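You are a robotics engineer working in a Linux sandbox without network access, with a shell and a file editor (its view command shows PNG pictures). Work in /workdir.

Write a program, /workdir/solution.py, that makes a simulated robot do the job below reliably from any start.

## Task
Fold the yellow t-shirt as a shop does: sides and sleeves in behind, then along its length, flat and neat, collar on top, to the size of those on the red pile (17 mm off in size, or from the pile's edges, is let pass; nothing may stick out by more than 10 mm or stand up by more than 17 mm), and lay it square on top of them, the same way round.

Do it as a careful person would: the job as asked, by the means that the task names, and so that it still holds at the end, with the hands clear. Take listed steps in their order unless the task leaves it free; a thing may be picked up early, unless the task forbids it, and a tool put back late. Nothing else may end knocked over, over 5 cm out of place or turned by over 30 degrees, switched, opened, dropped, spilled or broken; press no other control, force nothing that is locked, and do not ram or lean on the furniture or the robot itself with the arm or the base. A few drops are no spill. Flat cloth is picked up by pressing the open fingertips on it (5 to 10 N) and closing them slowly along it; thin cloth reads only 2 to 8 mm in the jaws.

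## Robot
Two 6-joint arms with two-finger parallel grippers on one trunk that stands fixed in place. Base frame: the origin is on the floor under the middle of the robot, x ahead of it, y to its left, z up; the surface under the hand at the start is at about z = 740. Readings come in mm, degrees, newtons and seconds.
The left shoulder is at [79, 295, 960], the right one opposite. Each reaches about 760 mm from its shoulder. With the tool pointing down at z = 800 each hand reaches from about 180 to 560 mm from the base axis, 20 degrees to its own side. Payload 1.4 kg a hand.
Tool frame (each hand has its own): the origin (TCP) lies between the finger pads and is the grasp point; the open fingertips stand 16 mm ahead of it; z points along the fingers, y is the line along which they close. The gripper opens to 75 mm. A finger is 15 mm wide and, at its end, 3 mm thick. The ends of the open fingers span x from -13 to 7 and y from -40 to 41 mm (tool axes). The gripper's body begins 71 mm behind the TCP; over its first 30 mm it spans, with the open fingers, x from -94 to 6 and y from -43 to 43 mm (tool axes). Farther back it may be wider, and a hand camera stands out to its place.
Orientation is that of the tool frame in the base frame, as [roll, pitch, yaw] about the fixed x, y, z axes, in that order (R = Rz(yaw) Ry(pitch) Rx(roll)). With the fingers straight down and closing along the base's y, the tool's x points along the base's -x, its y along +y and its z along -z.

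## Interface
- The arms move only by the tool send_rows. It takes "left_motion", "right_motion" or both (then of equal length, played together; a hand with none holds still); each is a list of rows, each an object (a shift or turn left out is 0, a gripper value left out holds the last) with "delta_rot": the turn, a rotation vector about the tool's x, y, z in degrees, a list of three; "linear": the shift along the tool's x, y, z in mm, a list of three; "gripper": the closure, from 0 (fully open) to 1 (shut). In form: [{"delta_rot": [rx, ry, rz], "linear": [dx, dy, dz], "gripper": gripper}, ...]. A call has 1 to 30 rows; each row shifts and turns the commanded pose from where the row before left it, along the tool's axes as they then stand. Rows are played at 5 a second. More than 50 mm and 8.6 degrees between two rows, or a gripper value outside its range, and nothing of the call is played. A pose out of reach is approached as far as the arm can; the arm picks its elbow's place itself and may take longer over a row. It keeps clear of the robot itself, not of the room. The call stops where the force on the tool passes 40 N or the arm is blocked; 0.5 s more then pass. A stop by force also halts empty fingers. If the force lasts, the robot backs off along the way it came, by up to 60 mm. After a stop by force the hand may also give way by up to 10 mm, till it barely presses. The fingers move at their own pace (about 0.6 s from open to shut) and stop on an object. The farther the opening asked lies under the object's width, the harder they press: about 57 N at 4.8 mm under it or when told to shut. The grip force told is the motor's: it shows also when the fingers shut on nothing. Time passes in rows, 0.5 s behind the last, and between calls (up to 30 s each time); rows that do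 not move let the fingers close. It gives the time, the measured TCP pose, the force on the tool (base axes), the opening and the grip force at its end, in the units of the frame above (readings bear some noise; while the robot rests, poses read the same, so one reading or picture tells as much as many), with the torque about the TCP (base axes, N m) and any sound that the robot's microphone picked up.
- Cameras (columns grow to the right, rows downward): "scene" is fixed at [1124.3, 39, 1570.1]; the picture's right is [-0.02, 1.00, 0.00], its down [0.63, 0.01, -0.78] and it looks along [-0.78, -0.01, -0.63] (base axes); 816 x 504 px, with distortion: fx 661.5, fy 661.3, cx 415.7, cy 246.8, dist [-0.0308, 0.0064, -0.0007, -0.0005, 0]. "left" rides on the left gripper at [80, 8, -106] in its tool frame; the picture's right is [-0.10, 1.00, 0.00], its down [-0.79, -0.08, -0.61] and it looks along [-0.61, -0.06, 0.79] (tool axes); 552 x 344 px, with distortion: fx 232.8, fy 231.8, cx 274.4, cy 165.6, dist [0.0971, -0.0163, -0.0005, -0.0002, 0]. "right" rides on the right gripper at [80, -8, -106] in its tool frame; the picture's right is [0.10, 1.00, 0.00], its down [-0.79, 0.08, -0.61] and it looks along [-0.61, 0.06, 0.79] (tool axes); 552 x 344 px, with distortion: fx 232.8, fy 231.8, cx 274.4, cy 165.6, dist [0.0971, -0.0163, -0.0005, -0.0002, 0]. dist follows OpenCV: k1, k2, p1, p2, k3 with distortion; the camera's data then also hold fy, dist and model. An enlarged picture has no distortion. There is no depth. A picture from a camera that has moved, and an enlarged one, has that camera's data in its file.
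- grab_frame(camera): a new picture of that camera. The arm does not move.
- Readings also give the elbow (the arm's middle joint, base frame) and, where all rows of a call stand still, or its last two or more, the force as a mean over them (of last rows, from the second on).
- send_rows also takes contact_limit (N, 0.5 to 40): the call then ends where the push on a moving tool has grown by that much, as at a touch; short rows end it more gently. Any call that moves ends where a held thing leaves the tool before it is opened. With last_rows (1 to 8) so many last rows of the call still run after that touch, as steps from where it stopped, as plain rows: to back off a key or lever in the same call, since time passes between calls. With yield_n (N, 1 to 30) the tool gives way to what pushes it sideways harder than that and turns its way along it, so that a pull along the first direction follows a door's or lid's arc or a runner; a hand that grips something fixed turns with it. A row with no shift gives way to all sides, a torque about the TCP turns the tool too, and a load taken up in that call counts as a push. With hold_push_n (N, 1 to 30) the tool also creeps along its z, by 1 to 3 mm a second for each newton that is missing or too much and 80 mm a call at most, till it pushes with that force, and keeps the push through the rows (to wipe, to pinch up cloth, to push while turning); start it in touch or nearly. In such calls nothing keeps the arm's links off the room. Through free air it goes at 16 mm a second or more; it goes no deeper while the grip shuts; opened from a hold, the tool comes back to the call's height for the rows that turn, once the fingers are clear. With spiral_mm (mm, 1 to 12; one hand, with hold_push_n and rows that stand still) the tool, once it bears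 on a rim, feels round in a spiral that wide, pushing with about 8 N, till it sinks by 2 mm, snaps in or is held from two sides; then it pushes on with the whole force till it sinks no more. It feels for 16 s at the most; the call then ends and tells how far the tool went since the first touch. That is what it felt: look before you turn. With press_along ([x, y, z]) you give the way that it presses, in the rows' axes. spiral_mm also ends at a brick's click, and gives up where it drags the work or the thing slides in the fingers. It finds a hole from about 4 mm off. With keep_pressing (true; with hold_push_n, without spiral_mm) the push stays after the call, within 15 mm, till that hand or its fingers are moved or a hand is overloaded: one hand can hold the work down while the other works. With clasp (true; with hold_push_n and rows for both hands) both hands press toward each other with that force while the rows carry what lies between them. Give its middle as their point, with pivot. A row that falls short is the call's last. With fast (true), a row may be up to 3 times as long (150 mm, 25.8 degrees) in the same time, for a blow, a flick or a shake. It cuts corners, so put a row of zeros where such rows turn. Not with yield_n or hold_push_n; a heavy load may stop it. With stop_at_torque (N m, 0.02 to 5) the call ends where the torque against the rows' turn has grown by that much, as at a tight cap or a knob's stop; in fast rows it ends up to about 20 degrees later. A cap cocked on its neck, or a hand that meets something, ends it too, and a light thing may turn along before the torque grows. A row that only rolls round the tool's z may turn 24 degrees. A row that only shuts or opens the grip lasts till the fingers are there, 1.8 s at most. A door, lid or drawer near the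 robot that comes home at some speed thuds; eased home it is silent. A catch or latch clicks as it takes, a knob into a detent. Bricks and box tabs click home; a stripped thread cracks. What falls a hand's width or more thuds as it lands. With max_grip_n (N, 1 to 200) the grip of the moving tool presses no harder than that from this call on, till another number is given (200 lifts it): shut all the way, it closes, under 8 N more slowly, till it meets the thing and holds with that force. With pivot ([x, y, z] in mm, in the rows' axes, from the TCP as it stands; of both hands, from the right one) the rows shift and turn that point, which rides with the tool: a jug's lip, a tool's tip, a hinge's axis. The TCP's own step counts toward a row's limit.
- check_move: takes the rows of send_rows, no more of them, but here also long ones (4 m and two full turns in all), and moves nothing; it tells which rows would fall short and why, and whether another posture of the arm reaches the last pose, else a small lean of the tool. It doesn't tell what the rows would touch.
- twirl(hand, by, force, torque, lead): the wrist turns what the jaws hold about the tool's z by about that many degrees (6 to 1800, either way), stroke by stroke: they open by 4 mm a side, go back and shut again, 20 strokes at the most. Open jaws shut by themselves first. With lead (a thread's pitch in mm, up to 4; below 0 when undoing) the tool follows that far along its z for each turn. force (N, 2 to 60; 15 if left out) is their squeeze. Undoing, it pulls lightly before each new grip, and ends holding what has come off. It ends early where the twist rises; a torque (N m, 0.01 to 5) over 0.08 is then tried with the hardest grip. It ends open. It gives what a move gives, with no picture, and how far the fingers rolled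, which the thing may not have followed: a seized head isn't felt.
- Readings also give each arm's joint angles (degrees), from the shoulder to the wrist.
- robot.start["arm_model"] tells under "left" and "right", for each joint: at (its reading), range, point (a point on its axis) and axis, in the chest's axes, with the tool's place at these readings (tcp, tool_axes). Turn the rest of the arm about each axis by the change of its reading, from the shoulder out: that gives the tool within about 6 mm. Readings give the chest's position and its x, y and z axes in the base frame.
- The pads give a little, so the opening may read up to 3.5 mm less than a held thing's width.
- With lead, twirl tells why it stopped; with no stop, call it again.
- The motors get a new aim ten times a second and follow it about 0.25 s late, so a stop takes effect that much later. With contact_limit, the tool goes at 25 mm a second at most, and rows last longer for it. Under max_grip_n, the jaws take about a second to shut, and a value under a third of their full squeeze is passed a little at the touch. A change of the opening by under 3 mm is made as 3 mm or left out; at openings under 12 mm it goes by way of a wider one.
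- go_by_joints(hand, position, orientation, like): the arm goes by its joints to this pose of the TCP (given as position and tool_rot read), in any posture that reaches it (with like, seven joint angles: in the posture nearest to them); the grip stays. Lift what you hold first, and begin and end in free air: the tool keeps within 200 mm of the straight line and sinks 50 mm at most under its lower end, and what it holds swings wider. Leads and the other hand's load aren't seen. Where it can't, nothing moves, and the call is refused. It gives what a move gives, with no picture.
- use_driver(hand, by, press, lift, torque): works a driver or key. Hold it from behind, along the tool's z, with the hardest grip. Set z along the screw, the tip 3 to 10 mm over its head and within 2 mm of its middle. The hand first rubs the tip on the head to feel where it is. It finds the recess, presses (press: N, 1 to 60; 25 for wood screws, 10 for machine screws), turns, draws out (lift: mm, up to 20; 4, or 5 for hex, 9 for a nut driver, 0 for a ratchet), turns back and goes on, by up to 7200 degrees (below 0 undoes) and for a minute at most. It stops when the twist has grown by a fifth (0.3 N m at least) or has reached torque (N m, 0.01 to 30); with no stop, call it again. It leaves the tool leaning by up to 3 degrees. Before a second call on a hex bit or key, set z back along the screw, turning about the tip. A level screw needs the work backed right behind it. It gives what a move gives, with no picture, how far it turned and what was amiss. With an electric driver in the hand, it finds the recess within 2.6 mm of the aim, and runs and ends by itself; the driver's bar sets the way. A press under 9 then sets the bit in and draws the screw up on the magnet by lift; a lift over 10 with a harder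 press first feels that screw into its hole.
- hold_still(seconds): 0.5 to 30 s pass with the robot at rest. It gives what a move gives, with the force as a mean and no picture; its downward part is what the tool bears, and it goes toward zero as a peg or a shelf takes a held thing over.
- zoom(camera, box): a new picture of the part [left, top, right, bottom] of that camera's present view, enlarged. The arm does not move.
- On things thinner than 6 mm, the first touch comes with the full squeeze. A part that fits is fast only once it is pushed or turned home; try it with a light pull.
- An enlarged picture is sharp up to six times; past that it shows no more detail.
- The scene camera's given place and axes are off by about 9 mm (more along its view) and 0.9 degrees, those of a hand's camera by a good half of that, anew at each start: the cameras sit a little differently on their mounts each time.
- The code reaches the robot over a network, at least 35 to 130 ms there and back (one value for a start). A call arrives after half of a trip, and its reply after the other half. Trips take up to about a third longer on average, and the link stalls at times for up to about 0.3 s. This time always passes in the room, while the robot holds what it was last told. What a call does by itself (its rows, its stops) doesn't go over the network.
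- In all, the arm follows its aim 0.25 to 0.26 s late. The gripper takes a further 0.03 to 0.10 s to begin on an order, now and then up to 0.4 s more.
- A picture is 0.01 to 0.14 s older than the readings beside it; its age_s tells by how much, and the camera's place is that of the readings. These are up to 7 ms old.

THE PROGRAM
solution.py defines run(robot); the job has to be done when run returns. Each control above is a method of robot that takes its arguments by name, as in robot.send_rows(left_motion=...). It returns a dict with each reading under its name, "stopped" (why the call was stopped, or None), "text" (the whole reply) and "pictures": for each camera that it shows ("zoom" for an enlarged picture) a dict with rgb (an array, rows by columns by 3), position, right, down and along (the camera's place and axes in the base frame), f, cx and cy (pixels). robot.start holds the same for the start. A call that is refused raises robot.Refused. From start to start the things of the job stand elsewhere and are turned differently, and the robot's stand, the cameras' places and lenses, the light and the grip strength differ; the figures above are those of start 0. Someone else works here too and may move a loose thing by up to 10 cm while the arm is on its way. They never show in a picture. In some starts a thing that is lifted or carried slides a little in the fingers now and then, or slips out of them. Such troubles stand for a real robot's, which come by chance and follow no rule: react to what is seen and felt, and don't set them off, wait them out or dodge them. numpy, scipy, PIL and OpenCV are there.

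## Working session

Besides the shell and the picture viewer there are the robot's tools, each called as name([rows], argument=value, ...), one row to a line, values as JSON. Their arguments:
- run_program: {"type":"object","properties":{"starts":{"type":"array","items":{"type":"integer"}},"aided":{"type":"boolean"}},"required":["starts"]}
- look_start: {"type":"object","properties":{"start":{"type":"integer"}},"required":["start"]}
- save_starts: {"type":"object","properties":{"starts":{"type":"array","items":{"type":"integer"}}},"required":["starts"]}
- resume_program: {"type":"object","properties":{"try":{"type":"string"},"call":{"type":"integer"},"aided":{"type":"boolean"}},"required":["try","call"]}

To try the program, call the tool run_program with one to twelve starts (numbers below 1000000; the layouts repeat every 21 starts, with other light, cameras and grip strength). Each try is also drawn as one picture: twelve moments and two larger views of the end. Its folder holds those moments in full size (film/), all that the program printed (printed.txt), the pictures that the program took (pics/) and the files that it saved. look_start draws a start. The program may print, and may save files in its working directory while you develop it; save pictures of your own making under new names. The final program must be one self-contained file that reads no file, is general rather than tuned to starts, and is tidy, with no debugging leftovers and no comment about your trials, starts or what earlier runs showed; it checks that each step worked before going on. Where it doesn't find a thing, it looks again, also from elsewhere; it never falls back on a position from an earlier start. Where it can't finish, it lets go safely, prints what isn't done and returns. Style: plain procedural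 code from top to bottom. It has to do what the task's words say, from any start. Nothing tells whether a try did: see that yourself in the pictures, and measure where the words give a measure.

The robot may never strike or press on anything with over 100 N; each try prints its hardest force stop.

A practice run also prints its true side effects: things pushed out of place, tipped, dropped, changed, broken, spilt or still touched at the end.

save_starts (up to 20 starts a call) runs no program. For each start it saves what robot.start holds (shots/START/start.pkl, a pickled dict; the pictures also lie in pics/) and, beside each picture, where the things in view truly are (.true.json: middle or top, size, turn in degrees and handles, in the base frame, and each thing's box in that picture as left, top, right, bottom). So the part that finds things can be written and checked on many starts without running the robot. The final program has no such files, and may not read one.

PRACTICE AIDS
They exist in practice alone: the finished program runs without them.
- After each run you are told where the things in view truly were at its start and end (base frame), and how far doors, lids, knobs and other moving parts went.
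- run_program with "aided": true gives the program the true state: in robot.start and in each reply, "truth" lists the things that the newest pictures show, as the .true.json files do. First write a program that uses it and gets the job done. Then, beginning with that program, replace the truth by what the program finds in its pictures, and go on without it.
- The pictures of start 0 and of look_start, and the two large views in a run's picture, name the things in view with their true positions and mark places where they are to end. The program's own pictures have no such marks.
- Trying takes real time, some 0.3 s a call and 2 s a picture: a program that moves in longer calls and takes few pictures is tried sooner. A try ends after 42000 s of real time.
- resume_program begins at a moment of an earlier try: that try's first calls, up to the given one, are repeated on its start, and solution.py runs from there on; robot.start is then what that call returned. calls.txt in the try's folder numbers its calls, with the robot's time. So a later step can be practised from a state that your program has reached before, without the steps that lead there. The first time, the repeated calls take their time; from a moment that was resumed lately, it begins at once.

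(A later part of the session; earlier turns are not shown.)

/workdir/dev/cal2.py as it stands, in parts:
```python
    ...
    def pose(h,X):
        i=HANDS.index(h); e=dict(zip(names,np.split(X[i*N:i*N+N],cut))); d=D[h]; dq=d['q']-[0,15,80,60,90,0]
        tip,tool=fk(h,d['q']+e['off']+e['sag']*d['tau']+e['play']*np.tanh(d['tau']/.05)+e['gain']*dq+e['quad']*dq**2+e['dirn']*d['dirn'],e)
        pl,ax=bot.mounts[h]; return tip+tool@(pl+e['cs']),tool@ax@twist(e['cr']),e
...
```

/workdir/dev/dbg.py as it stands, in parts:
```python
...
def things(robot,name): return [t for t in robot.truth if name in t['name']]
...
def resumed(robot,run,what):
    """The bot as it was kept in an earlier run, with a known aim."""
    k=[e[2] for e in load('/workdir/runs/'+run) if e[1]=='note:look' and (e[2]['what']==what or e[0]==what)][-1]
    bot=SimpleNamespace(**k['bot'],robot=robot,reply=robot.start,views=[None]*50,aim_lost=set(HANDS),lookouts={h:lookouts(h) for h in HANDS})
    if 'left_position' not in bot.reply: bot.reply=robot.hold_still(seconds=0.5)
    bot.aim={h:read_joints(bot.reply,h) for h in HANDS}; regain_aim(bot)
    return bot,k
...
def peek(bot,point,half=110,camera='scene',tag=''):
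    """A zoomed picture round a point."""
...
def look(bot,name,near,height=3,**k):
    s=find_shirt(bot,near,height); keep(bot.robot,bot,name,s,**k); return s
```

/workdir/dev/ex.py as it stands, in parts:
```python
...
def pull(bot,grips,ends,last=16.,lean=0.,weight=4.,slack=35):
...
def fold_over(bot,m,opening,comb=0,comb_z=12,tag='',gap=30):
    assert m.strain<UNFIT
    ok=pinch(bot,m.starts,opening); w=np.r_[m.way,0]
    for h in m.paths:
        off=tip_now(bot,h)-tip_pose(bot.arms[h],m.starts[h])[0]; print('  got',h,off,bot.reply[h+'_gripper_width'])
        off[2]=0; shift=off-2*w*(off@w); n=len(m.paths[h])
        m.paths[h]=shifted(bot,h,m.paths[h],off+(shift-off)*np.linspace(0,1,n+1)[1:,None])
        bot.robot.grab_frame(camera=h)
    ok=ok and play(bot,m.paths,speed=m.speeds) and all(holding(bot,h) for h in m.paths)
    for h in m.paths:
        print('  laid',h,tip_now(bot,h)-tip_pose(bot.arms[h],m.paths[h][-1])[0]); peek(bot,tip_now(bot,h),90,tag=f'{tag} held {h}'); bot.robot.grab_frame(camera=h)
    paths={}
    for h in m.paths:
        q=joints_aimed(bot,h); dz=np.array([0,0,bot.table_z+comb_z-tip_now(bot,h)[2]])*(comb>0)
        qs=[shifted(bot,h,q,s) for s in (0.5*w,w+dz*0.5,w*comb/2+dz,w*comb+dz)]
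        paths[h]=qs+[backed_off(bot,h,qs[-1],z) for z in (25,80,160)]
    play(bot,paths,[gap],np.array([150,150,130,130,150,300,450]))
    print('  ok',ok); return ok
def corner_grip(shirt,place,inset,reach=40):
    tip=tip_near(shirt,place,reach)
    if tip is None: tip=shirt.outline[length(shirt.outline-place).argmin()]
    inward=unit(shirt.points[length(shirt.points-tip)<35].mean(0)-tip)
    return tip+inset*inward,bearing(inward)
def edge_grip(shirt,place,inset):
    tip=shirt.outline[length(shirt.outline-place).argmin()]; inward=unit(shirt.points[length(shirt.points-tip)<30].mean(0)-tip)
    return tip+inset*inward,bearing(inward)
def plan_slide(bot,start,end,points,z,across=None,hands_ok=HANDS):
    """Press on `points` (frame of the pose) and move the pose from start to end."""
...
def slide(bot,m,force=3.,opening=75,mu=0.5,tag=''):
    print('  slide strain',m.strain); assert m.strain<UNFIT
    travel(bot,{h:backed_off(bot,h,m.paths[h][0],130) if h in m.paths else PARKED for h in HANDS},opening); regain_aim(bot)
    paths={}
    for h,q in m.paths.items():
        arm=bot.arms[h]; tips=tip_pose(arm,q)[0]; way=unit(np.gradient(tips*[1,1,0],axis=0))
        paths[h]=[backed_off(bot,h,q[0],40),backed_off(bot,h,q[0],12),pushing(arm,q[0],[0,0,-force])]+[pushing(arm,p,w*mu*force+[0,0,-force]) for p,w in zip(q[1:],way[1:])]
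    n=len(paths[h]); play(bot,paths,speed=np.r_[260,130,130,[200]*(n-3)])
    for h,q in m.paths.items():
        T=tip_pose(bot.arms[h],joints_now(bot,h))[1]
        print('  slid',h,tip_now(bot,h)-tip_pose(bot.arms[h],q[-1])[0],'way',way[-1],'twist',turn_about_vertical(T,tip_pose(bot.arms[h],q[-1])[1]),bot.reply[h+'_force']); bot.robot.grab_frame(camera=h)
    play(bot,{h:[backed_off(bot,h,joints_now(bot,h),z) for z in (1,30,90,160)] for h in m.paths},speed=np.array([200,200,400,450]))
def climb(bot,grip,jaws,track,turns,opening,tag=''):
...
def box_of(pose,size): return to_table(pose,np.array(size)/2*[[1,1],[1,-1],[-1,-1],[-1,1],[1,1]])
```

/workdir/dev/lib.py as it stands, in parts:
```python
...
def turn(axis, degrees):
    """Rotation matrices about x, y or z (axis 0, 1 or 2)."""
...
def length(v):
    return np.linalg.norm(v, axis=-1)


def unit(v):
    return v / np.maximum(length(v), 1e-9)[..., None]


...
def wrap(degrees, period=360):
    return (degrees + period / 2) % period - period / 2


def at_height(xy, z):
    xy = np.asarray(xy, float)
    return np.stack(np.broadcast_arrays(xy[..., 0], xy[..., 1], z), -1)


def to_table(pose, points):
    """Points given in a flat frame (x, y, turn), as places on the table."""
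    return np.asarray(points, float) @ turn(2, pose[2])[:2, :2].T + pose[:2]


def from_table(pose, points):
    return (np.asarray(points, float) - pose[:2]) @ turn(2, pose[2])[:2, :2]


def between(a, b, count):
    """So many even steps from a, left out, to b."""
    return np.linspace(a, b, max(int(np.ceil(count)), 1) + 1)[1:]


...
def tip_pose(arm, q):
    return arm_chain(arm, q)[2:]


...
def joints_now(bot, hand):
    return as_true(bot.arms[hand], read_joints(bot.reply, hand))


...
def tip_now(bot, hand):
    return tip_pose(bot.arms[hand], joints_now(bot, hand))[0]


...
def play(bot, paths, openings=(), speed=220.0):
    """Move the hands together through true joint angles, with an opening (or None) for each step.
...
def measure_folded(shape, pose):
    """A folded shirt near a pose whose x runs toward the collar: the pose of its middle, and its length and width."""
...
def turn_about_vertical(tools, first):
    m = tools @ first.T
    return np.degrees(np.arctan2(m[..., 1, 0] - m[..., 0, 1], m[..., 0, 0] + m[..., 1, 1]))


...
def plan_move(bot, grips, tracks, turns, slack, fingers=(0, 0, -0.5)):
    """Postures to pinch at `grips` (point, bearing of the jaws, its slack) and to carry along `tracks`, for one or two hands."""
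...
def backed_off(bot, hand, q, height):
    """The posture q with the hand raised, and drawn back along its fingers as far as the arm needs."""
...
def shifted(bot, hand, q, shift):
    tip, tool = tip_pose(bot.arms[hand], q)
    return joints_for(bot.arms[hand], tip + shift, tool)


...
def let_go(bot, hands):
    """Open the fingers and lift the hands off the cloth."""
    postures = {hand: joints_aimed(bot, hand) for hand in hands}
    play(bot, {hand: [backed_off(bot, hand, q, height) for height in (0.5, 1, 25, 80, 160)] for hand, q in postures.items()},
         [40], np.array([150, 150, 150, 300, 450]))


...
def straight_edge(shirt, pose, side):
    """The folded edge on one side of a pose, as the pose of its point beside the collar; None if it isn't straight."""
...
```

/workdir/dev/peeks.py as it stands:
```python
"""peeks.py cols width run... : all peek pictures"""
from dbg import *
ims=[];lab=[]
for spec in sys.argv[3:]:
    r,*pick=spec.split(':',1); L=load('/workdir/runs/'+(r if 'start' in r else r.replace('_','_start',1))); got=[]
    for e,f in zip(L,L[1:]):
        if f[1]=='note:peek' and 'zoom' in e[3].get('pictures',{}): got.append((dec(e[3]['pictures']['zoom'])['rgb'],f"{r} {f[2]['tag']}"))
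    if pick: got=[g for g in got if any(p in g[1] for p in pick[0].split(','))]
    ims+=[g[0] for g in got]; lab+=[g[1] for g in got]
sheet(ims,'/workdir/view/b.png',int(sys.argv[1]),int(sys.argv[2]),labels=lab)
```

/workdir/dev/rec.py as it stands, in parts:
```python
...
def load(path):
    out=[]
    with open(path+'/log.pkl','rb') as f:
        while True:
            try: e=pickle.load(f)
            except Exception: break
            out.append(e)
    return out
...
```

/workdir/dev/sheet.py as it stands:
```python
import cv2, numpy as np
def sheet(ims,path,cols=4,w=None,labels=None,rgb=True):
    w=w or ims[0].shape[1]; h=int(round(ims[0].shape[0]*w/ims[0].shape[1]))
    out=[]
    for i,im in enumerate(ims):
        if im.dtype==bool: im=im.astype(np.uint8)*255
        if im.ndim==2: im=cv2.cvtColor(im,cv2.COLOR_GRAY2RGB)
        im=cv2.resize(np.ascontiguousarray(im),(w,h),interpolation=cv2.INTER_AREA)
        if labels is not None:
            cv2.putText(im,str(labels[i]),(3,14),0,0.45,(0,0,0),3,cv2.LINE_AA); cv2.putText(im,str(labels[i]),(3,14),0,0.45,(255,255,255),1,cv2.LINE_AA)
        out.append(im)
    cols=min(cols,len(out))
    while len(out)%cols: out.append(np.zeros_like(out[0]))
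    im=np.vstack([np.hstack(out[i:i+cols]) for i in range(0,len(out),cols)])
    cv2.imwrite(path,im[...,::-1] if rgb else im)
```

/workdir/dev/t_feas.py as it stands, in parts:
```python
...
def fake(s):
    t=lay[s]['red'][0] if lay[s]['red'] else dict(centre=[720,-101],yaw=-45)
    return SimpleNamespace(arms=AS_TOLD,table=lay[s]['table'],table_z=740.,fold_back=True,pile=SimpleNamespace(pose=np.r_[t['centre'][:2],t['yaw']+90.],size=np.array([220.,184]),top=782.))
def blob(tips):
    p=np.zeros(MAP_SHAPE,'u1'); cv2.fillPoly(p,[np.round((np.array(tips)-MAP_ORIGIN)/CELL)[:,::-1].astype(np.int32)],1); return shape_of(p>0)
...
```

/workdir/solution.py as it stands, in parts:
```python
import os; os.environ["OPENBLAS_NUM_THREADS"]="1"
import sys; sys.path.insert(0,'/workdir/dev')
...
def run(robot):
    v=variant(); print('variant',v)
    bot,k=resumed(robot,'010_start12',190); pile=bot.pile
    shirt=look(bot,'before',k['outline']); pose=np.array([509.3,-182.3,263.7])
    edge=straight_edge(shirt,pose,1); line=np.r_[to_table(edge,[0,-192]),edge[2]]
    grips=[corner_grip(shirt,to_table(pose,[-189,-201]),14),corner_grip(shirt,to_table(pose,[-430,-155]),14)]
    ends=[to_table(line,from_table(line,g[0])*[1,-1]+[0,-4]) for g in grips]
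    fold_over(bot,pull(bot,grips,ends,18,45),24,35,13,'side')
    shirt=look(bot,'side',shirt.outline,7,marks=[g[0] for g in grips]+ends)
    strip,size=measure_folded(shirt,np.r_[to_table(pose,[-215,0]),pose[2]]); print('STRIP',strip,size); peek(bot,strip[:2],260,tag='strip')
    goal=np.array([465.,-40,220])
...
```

```bash
cd /workdir/dev; ./py - <<'E'
from dbg import *
L=load('/workdir/runs/012_start12')
for n,name,k,d in L:
    if n>=66 and d.get('truth'): print(n,name,[(t['name'][:6],t['centre'],t.get('yaw'),t.get('tilt'),t.get('top_z')) for t in d['truth']])
E
./py peeks.py 2 816 012_12:climb,"on pile"
```

```text
66 zoom [('yellow', [591.0, 62.0, 753.0], None, None, 779.0)]
67 send_rows [('yellow', [591.0, 62.0, 753.0], None, None, 779.0), ('folded', [466.0, -403.0, 771.0], -81.0, 0, None), ('folded', [466.0, -394.0, 750.0], -84.0, 0, None)]
68 send_rows [('yellow', [591.0, 58.0, 752.0], None, None, 779.0), ('folded', [466.0, -394.0, 750.0], -84.0, 0, None), ('folded', [466.0, -403.0, 771.0], -81.0, 0, None)]
69 grab_frame [('yellow', [591.0, 58.0, 752.0], None, None, 779.0), ('folded', [466.0, -394.0, 750.0], -84.0, 0, None), ('folded', [466.0, -403.0, 771.0], -81.0, 0, None)]
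70 send_rows [('yellow', [523.0, -170.0, 758.0], None, None, 815.0), ('folded', [466.0, -403.0, 771.0], -81.0, 0, None), ('folded', [466.0, -394.0, 750.0], -84.0, 0, None)]
71 zoom [('yellow', [523.0, -170.0, 758.0], None, None, 815.0), ('folded', [466.0, -403.0, 771.0], -81.0, 0, None), ('folded', [466.0, -394.0, 750.0], -84.0, 0, None)]
72 send_rows [('yellow', [478.0, -280.0, 770.0], None, None, 813.0), ('folded', [466.0, -403.0, 771.0], -81.0, 0, None), ('folded', [466.0, -394.0, 750.0], -84.0, 0, None)]
73 zoom [('yellow', [478.0, -280.0, 771.0], None, None, 813.0), ('folded', [466.0, -403.0, 771.0], -81.0, 0, None), ('folded', [466.0, -394.0, 750.0], -84.0, 0, None)]
74 send_rows [('yellow', [440.0, -398.0, 787.0], None, None, 812.0), ('folded', [447.0, -470.0, 771.0], -78.0, 0, None), ('folded', [464.0, -400.0, 750.0], -84.0, 0, None)]
75 zoom [('yellow', [440.0, -398.0, 787.0], None, None, 812.0), ('folded', [447.0, -470.0, 771.0], -78.0, 0, None), ('folded', [464.0, -400.0, 750.0], -84.0, 0, None)]
76 grab_frame [('yellow', [440.0, -398.0, 787.0], None, None, 812.0), ('folded', [447.0, -470.0, 771.0], -78.0, 0, None), ('folded', [464.0, -400.0, 750.0], -84.0, 0, None)]
77 send_rows [('yellow', [440.0, -397.0, 787.0], None, None, 814.0), ('folded', [447.0, -470.0, 771.0], -78.0, 0, None), ('folded', [464.0, -400.0, 750.0], -84.0, 0, None)]
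78 send_rows [('yellow', [440.0, -397.0, 787.0], None, None, 814.0), ('folded', [447.0, -470.0, 771.0], -78.0, 0, None), ('folded', [464.0, -400.0, 750.0], -84.0, 0, None)]
79 grab_frame [('yellow', [440.0, -397.0, 787.0], None, None, 814.0), ('folded', [447.0, -470.0, 771.0], -78.0, 0, None), ('folded', [464.0, -400.0, 750.0], -84.0, 0, None)]
80 grab_frame [('yellow', [440.0, -397.0, 787.0], None, None, 814.0), ('folded', [447.0, -470.0, 771.0], -78.0, 0, None), ('folded', [464.0, -400.0, 750.0], -84.0, 0, None)]
81 grab_frame [('yellow', [440.0, -397.0, 787.0], None, None, 814.0), ('folded', [447.0, -470.0, 771.0], -78.0, 0, None), ('folded', [464.0, -400.0, 750.0], -84.0, 0, None)]
82 send_rows [('yellow', [440.0, -397.0, 787.0], None, None, 814.0), ('folded', [447.0, -470.0, 771.0], -78.0, 0, None)]
83 grab_frame [('yellow', [440.0, -397.0, 787.0], None, None, 814.0), ('folded', [447.0, -470.0, 771.0], -78.0, 0, None)]
84 grab_frame [('yellow', [440.0, -397.0, 787.0], None, None, 814.0), ('folded', [447.0, -470.0, 771.0], -78.0, 0, None)]
85 zoom [('yellow', [440.0, -397.0, 787.0], None, None, 814.0), ('folded', [447.0, -470.0, 771.0], -78.0, 0, None)]
86 send_rows [('yellow', [440.0, -397.0, 787.0], None, None, 814.0), ('folded', [447.0, -470.0, 771.0], -78.0, 0, None), ('folded', [464.0, -400.0, 750.0], -84.0, 0, None)]
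87 send_rows [('yellow', [441.0, -396.0, 786.0], None, None, 815.0), ('folded', [464.0, -400.0, 750.0], -84.0, 0, None), ('folded', [447.0, -470.0, 771.0], -78.0, 0, None)]
88 grab_frame [('yellow', [441.0, -396.0, 786.0], None, None, 815.0), ('folded', [464.0, -400.0, 750.0], -84.0, 0, None), ('folded', [447.0, -470.0, 771.0], -78.0, 0, None)]
89 send_rows [('yellow', [441.0, -396.0, 786.0], None, None, 815.0), ('folded', [447.0, -470.0, 771.0], -78.0, 0, None), ('folded', [464.0, -400.0, 750.0], -84.0, 0, None)]
90 send_rows [('yellow', [441.0, -396.0, 786.0], None, None, 815.0), ('folded', [447.0, -470.0, 771.0], -78.0, 0, None), ('folded', [464.0, -400.0, 750.0], -84.0, 0, None)]
91 grab_frame [('yellow', [441.0, -396.0, 786.0], None, None, 815.0), ('folded', [447.0, -470.0, 771.0], -78.0, 0, None), ('folded', [464.0, -400.0, 750.0], -84.0, 0, None)]
92 grab_frame [('yellow', [441.0, -396.0, 786.0], None, None, 815.0), ('folded', [447.0, -470.0, 771.0], -78.0, 0, None), ('folded', [464.0, -400.0, 750.0], -84.0, 0, None)]
93 grab_frame [('yellow', [441.0, -396.0, 786.0], None, None, 815.0), ('folded', [447.0, -470.0, 771.0], -78.0, 0, None), ('folded', [464.0, -400.0, 750.0], -84.0, 0, None)]
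94 send_rows [('yellow', [441.0, -396.0, 786.0], None, None, 815.0), ('folded', [447.0, -470.0, 771.0], -78.0, 0, None)]
95 grab_frame [('yellow', [441.0, -396.0, 786.0], None, None, 815.0), ('folded', [447.0, -470.0, 771.0], -78.0, 0, None)]
96 grab_frame [('yellow', [441.0, -396.0, 786.0], None, None, 815.0), ('folded', [447.0, -470.0, 771.0], -78.0, 0, None)]
97 zoom [('yellow', [441.0, -396.0, 786.0], None, None, 815.0), ('folded', [447.0, -470.0, 771.0], -78.0, 0, None)]
```

View /workdir/view/b.png

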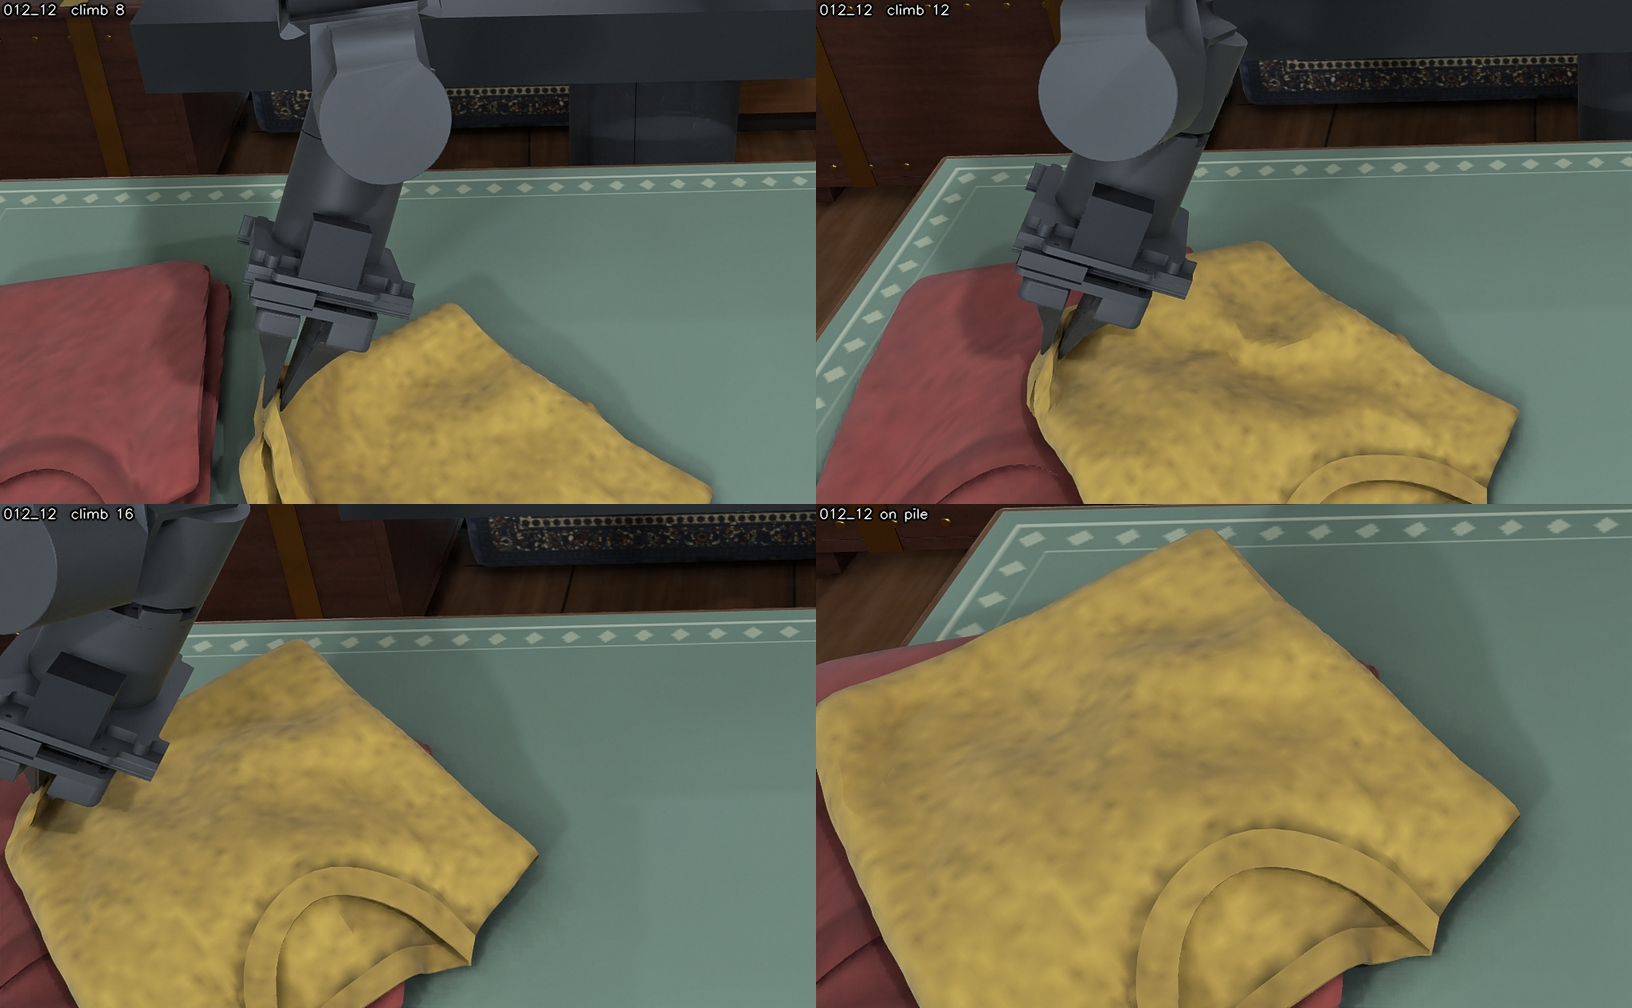

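```bash
cd /workdir/dev; python3 - <<'E'
s=open('ex.py').read()
s=s.replace("dz=np.array([0,0,bot.table_z+comb_z-tip_now(bot,h)[2]])*(comb>0)","dz=np.array([0,0,np.clip(bot.table_z+comb_z-tip_now(bot,h)[2],-10,5)])*(comb>0)")
s=s.replace("""    play(bot,{h:[backed_off(bot,h,joints_now(bot,h),z) for z in (1,30,90,160)] for h in m.paths},speed=np.array([200,200,400,450]))""","""    play(bot,{h:[backed_off(bot,h,joints_now(bot,h),z) for z in (1,30,90)] for h in m.paths},speed=np.array([200,200,400]))""")
s+='''
def by_corner(bot,shirt,pack,size,z0,goal,z1,lift,corner=(-1,-1),opening=36,inset=20,sweep=45,tag=''):
    grip,jaws=corner_grip(shirt,to_table(pack,size/2*corner),inset,30); own=from_table(pack,grip); end=to_table(goal,own)
    way=unit(end-goal[:2]); swing=wrap(goal[2]-pack[2]); full=lift>250
    s=np.linspace(1,0,8); down=at_height(end-way*((0.85*lift+sweep)*s)[:,None],z1+14+(lift-14)*np.interp(s,[0,0.15,0.85,1],[0,0.12,0.9,1]))
    H=max(z0,z1)+lift; out=unit(grip-pack[:2])
    up=at_height(grip-out*np.array([0,0.1,0.25,0.4])[:,None]*lift*full,np.r_[z0+20,z0+0.3*(H-z0),z0+0.65*(H-z0),H])
    across=between(up[-1],at_height(down[0,:2],H),max(length(up[-1,:2]-down[0,:2])/60,abs(swing)/15,2))
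    track=np.vstack([up,across,down[1:]]); turns=swing*np.r_[np.zeros(4),np.linspace(0,1,len(across)+1)[1:],np.ones(7)]
    moves=[plan_move(bot,{h:(grip,jaws,25)},{h:track},turns,8) for h in HANDS]; m=min(moves,key=lambda m:m.strain); h,=m.paths
    m.starts[h]=shifted(bot,h,m.starts[h],[0,0,z0-bot.table_z])
    print('  corner',h,m.strain,'swing',swing,'twist',turn_about_vertical(*tip_pose(bot.arms[h],np.array([m.paths[h][-1],m.starts[h]]))[1])); assert m.strain<UNFIT
    ok=pinch(bot,m.starts,opening); off=tip_now(bot,h)-tip_pose(bot.arms[h],m.starts[h])[0]; print('  got',off,bot.reply[h+'_gripper_width']); bot.robot.grab_frame(camera=h)
    path=shifted(bot,h,m.paths[h],np.r_[turn(2,swing)[:2,:2]@off[:2],0]*np.linspace(0,1,len(track))[:,None]); n=len(path)
    for a,b in zip([0,n-7,n-4],[n-7,n-4,n]):
        play(bot,{h:path[a:b]},speed=260 if a==0 else 200); t=tip_now(bot,h); peek(bot,np.r_[t[:2]-60*way,(t[2]+z1)/2],280,tag=f'{tag} {b}')
    print('  laid',tip_now(bot,h)-tip_pose(bot.arms[h],path[-1])[0],bot.reply[h+'_gripper_width']); bot.robot.grab_frame(camera=h)
    let_go(bot,m.paths)
'''
open('ex.py','w').write(s)
E
cat > x4.py <<'E'
import os; os.environ["OPENBLAS_NUM_THREADS"]="1"
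import sys; sys.path.insert(0,'/workdir/dev')
from ex import *
@guarded
def run(robot):
    bot,k=resumed(robot,'010_start12',190); pile=bot.pile
    shirt=look(bot,'before',k['outline']); pose=np.array([509.3,-182.3,263.7])
    edge=straight_edge(shirt,pose,1); line=np.r_[to_table(edge,[0,-194]),edge[2]]
    grips=[edge_grip(shirt,to_table(pose,[-135,-230]),14),corner_grip(shirt,to_table(pose,[-430,-155]),14)]
    ends=[to_table(line,from_table(line,g[0])*[1,-1]+[0,-6]) for g in grips]
    fold_over(bot,pull(bot,grips,ends,24,0,1),26,35,16,'side')
    shirt=look(bot,'side',shirt.outline,7,marks=[g[0] for g in grips]+ends)
    strip,size=measure_folded(shirt,np.r_[to_table(pose,[-215,0]),pose[2]]); print('STRIP',strip,size); peek(bot,strip[:2],260,tag='strip')
    goal=np.array([440.,-20,220])
    slide(bot,plan_slide(bot,strip,goal,[[135,0],[-135,0]],bot.table_z+4,90))
    shirt=look(bot,'slid',box_of(goal,size),7,lines=[box_of(goal,size)])
    strip,size=measure_folded(shirt,goal); print('STRIP',strip,size)
    top=np.r_[to_table(strip,[size[0]/2,0]),strip[2]]; F=FOLDED[0]+5
    grips=[corner_grip(shirt,to_table(top,[-20,y]),16,25) for y in (size[1]/2,-size[1]/2)]
    ends=[to_table(top,from_table(top,g[0])*[-1,1]+[-2*F+30,0]) for g in grips]
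    fold_over(bot,pull(bot,grips,ends,28,0,1),26,25,22,'length')
    guess=np.r_[to_table(top,[-333,0]),top[2]+180]
    shirt=look(bot,'length',box_of(guess,FOLDED),12,marks=[g[0] for g in grips]+ends,lines=[box_of(guess,FOLDED)])
    pack,size=measure_folded(shirt,guess); print('PACK',pack,size)
    side=np.r_[to_table(pile.pose,[170,290]),pile.pose[2]+10]
    for goal,z1,lift,name in ((pile.pose,pile.top,295,'full'),(side,bot.table_z,295,'back'),(pile.pose,pile.top,130,'half')):
        by_corner(bot,shirt,pack,size,pile.top if name=='back' else bot.table_z,goal,z1,lift,tag=name)
        box=box_of(goal,pile.size); shirt=look(bot,name,box,z1-bot.table_z+12,lines=[box]); peek(bot,np.r_[goal[:2],z1+10],190,tag=name+' end')
        print('RED',things(robot,'red')); pack,size=measure_folded(shirt,goal); print('PLACED',from_table(goal,pack[:2]),pack[2]-goal[2],size)
E
cat > t_x4.py <<'E'
import ex
from ex import *
from t_feas import fake,blob
bot=fake(12); pile=bot.pile
class Stop(Exception): pass
def pinch(*a): raise Stop
ex.pinch=pinch
top=np.r_[to_table(np.array([440.,-20,220]),[215,0]),220]
g=[(to_table(top,[-32,y]),220.+45*np.sign(y)) for y in (80,-80)]; pull(bot,g,[to_table(top,[-392,y]) for y in(80,-80)],28,0,1)
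side=np.r_[to_table(pile.pose,[170,290]),pile.pose[2]+10]; pack=np.r_[to_table(top,[-333,0]),40]
for goal,z1,lift,name in ((pile.pose,pile.top,295,'full'),(side,bot.table_z,295,'back'),(pile.pose,pile.top,130,'half')):
    try: by_corner(bot,blob(box_of(pack,FOLDED)),pack,FOLDED,pile.top if name=='back' else 740,goal,z1,lift)
    except Stop: pass
    except AssertionError: print('unfit')
    pack=goal
E
./py t_x4.py; cp x4.py ../solution.py
```

```text
  plan right strain 2.5 [ 351.2 -198.9  741.2] jaws 45 -> [627.   32.5 768. ] back lean -45 side -7
  plan left strain 2.5 [248.4 -76.3 741.2] jaws -35 -> [524.2 155.1 768. ] back lean 10 side -23
  corner right 0.44771655497150253 swing -31.0 twist -32.91037385886685
  corner right 5.144968301262726 swing 10.0 twist 8.937979422477442
  corner right 0.4306701550229873 swing -10.0 twist -11.428133264270276
```

```bash
cd /workdir; ls; ls runs; cat solution.py
```

```text
dev
pics
runs
shots
solution.py
start0
view
006_start0
006_start1
006_start11
006_start13
006_start14
006_start16
006_start17
006_start19
006_start20
006_start3
006_start4
006_start5
007_start1
007_start10
007_start12
007_start15
007_start18
007_start2
007_start4
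007_start5
007_start6
007_start7
007_start8
007_start9
008_start1
009_start1
010_start1
010_start10
010_start12
010_start15
010_start18
010_start2
010_start4
010_start5
010_start6
010_start7
010_start8
010_start9
011_start12
012_start12
import os; os.environ["OPENBLAS_NUM_THREADS"]="1"
import sys; sys.path.insert(0,'/workdir/dev')
from ex import *
@guarded
def run(robot):
    bot,k=resumed(robot,'010_start12',190); pile=bot.pile
    shirt=look(bot,'before',k['outline']); pose=np.array([509.3,-182.3,263.7])
    edge=straight_edge(shirt,pose,1); line=np.r_[to_table(edge,[0,-194]),edge[2]]
    grips=[edge_grip(shirt,to_table(pose,[-135,-230]),14),corner_grip(shirt,to_table(pose,[-430,-155]),14)]
    ends=[to_table(line,from_table(line,g[0])*[1,-1]+[0,-6]) for g in grips]
    fold_over(bot,pull(bot,grips,ends,24,0,1),26,35,16,'side')
    shirt=look(bot,'side',shirt.outline,7,marks=[g[0] for g in grips]+ends)
    strip,size=measure_folded(shirt,np.r_[to_table(pose,[-215,0]),pose[2]]); print('STRIP',strip,size); peek(bot,strip[:2],260,tag='strip')
    goal=np.array([440.,-20,220])
    slide(bot,plan_slide(bot,strip,goal,[[135,0],[-135,0]],bot.table_z+4,90))
    shirt=look(bot,'slid',box_of(goal,size),7,lines=[box_of(goal,size)])
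    strip,size=measure_folded(shirt,goal); print('STRIP',strip,size)
    top=np.r_[to_table(strip,[size[0]/2,0]),strip[2]]; F=FOLDED[0]+5
    grips=[corner_grip(shirt,to_table(top,[-20,y]),16,25) for y in (size[1]/2,-size[1]/2)]
    ends=[to_table(top,from_table(top,g[0])*[-1,1]+[-2*F+30,0]) for g in grips]
    fold_over(bot,pull(bot,grips,ends,28,0,1),26,25,22,'length')
    guess=np.r_[to_table(top,[-333,0]),top[2]+180]
    shirt=look(bot,'length',box_of(guess,FOLDED),12,marks=[g[0] for g in grips]+ends,lines=[box_of(guess,FOLDED)])
    pack,size=measure_folded(shirt,guess); print('PACK',pack,size)
    side=np.r_[to_table(pile.pose,[170,290]),pile.pose[2]+10]
    for goal,z1,lift,name in ((pile.pose,pile.top,295,'full'),(side,bot.table_z,295,'back'),(pile.pose,pile.top,130,'half')):
        by_corner(bot,shirt,pack,size,pile.top if name=='back' else bot.table_z,goal,z1,lift,tag=name)
        box=box_of(goal,pile.size); shirt=look(bot,name,box,z1-bot.table_z+12,lines=[box]); peek(bot,np.r_[goal[:2],z1+10],190,tag=name+' end')
        print('RED',things(robot,'red')); pack,size=measure_folded(shirt,goal); print('PLACED',from_table(goal,pack[:2]),pack[2]-goal[2],size)
```

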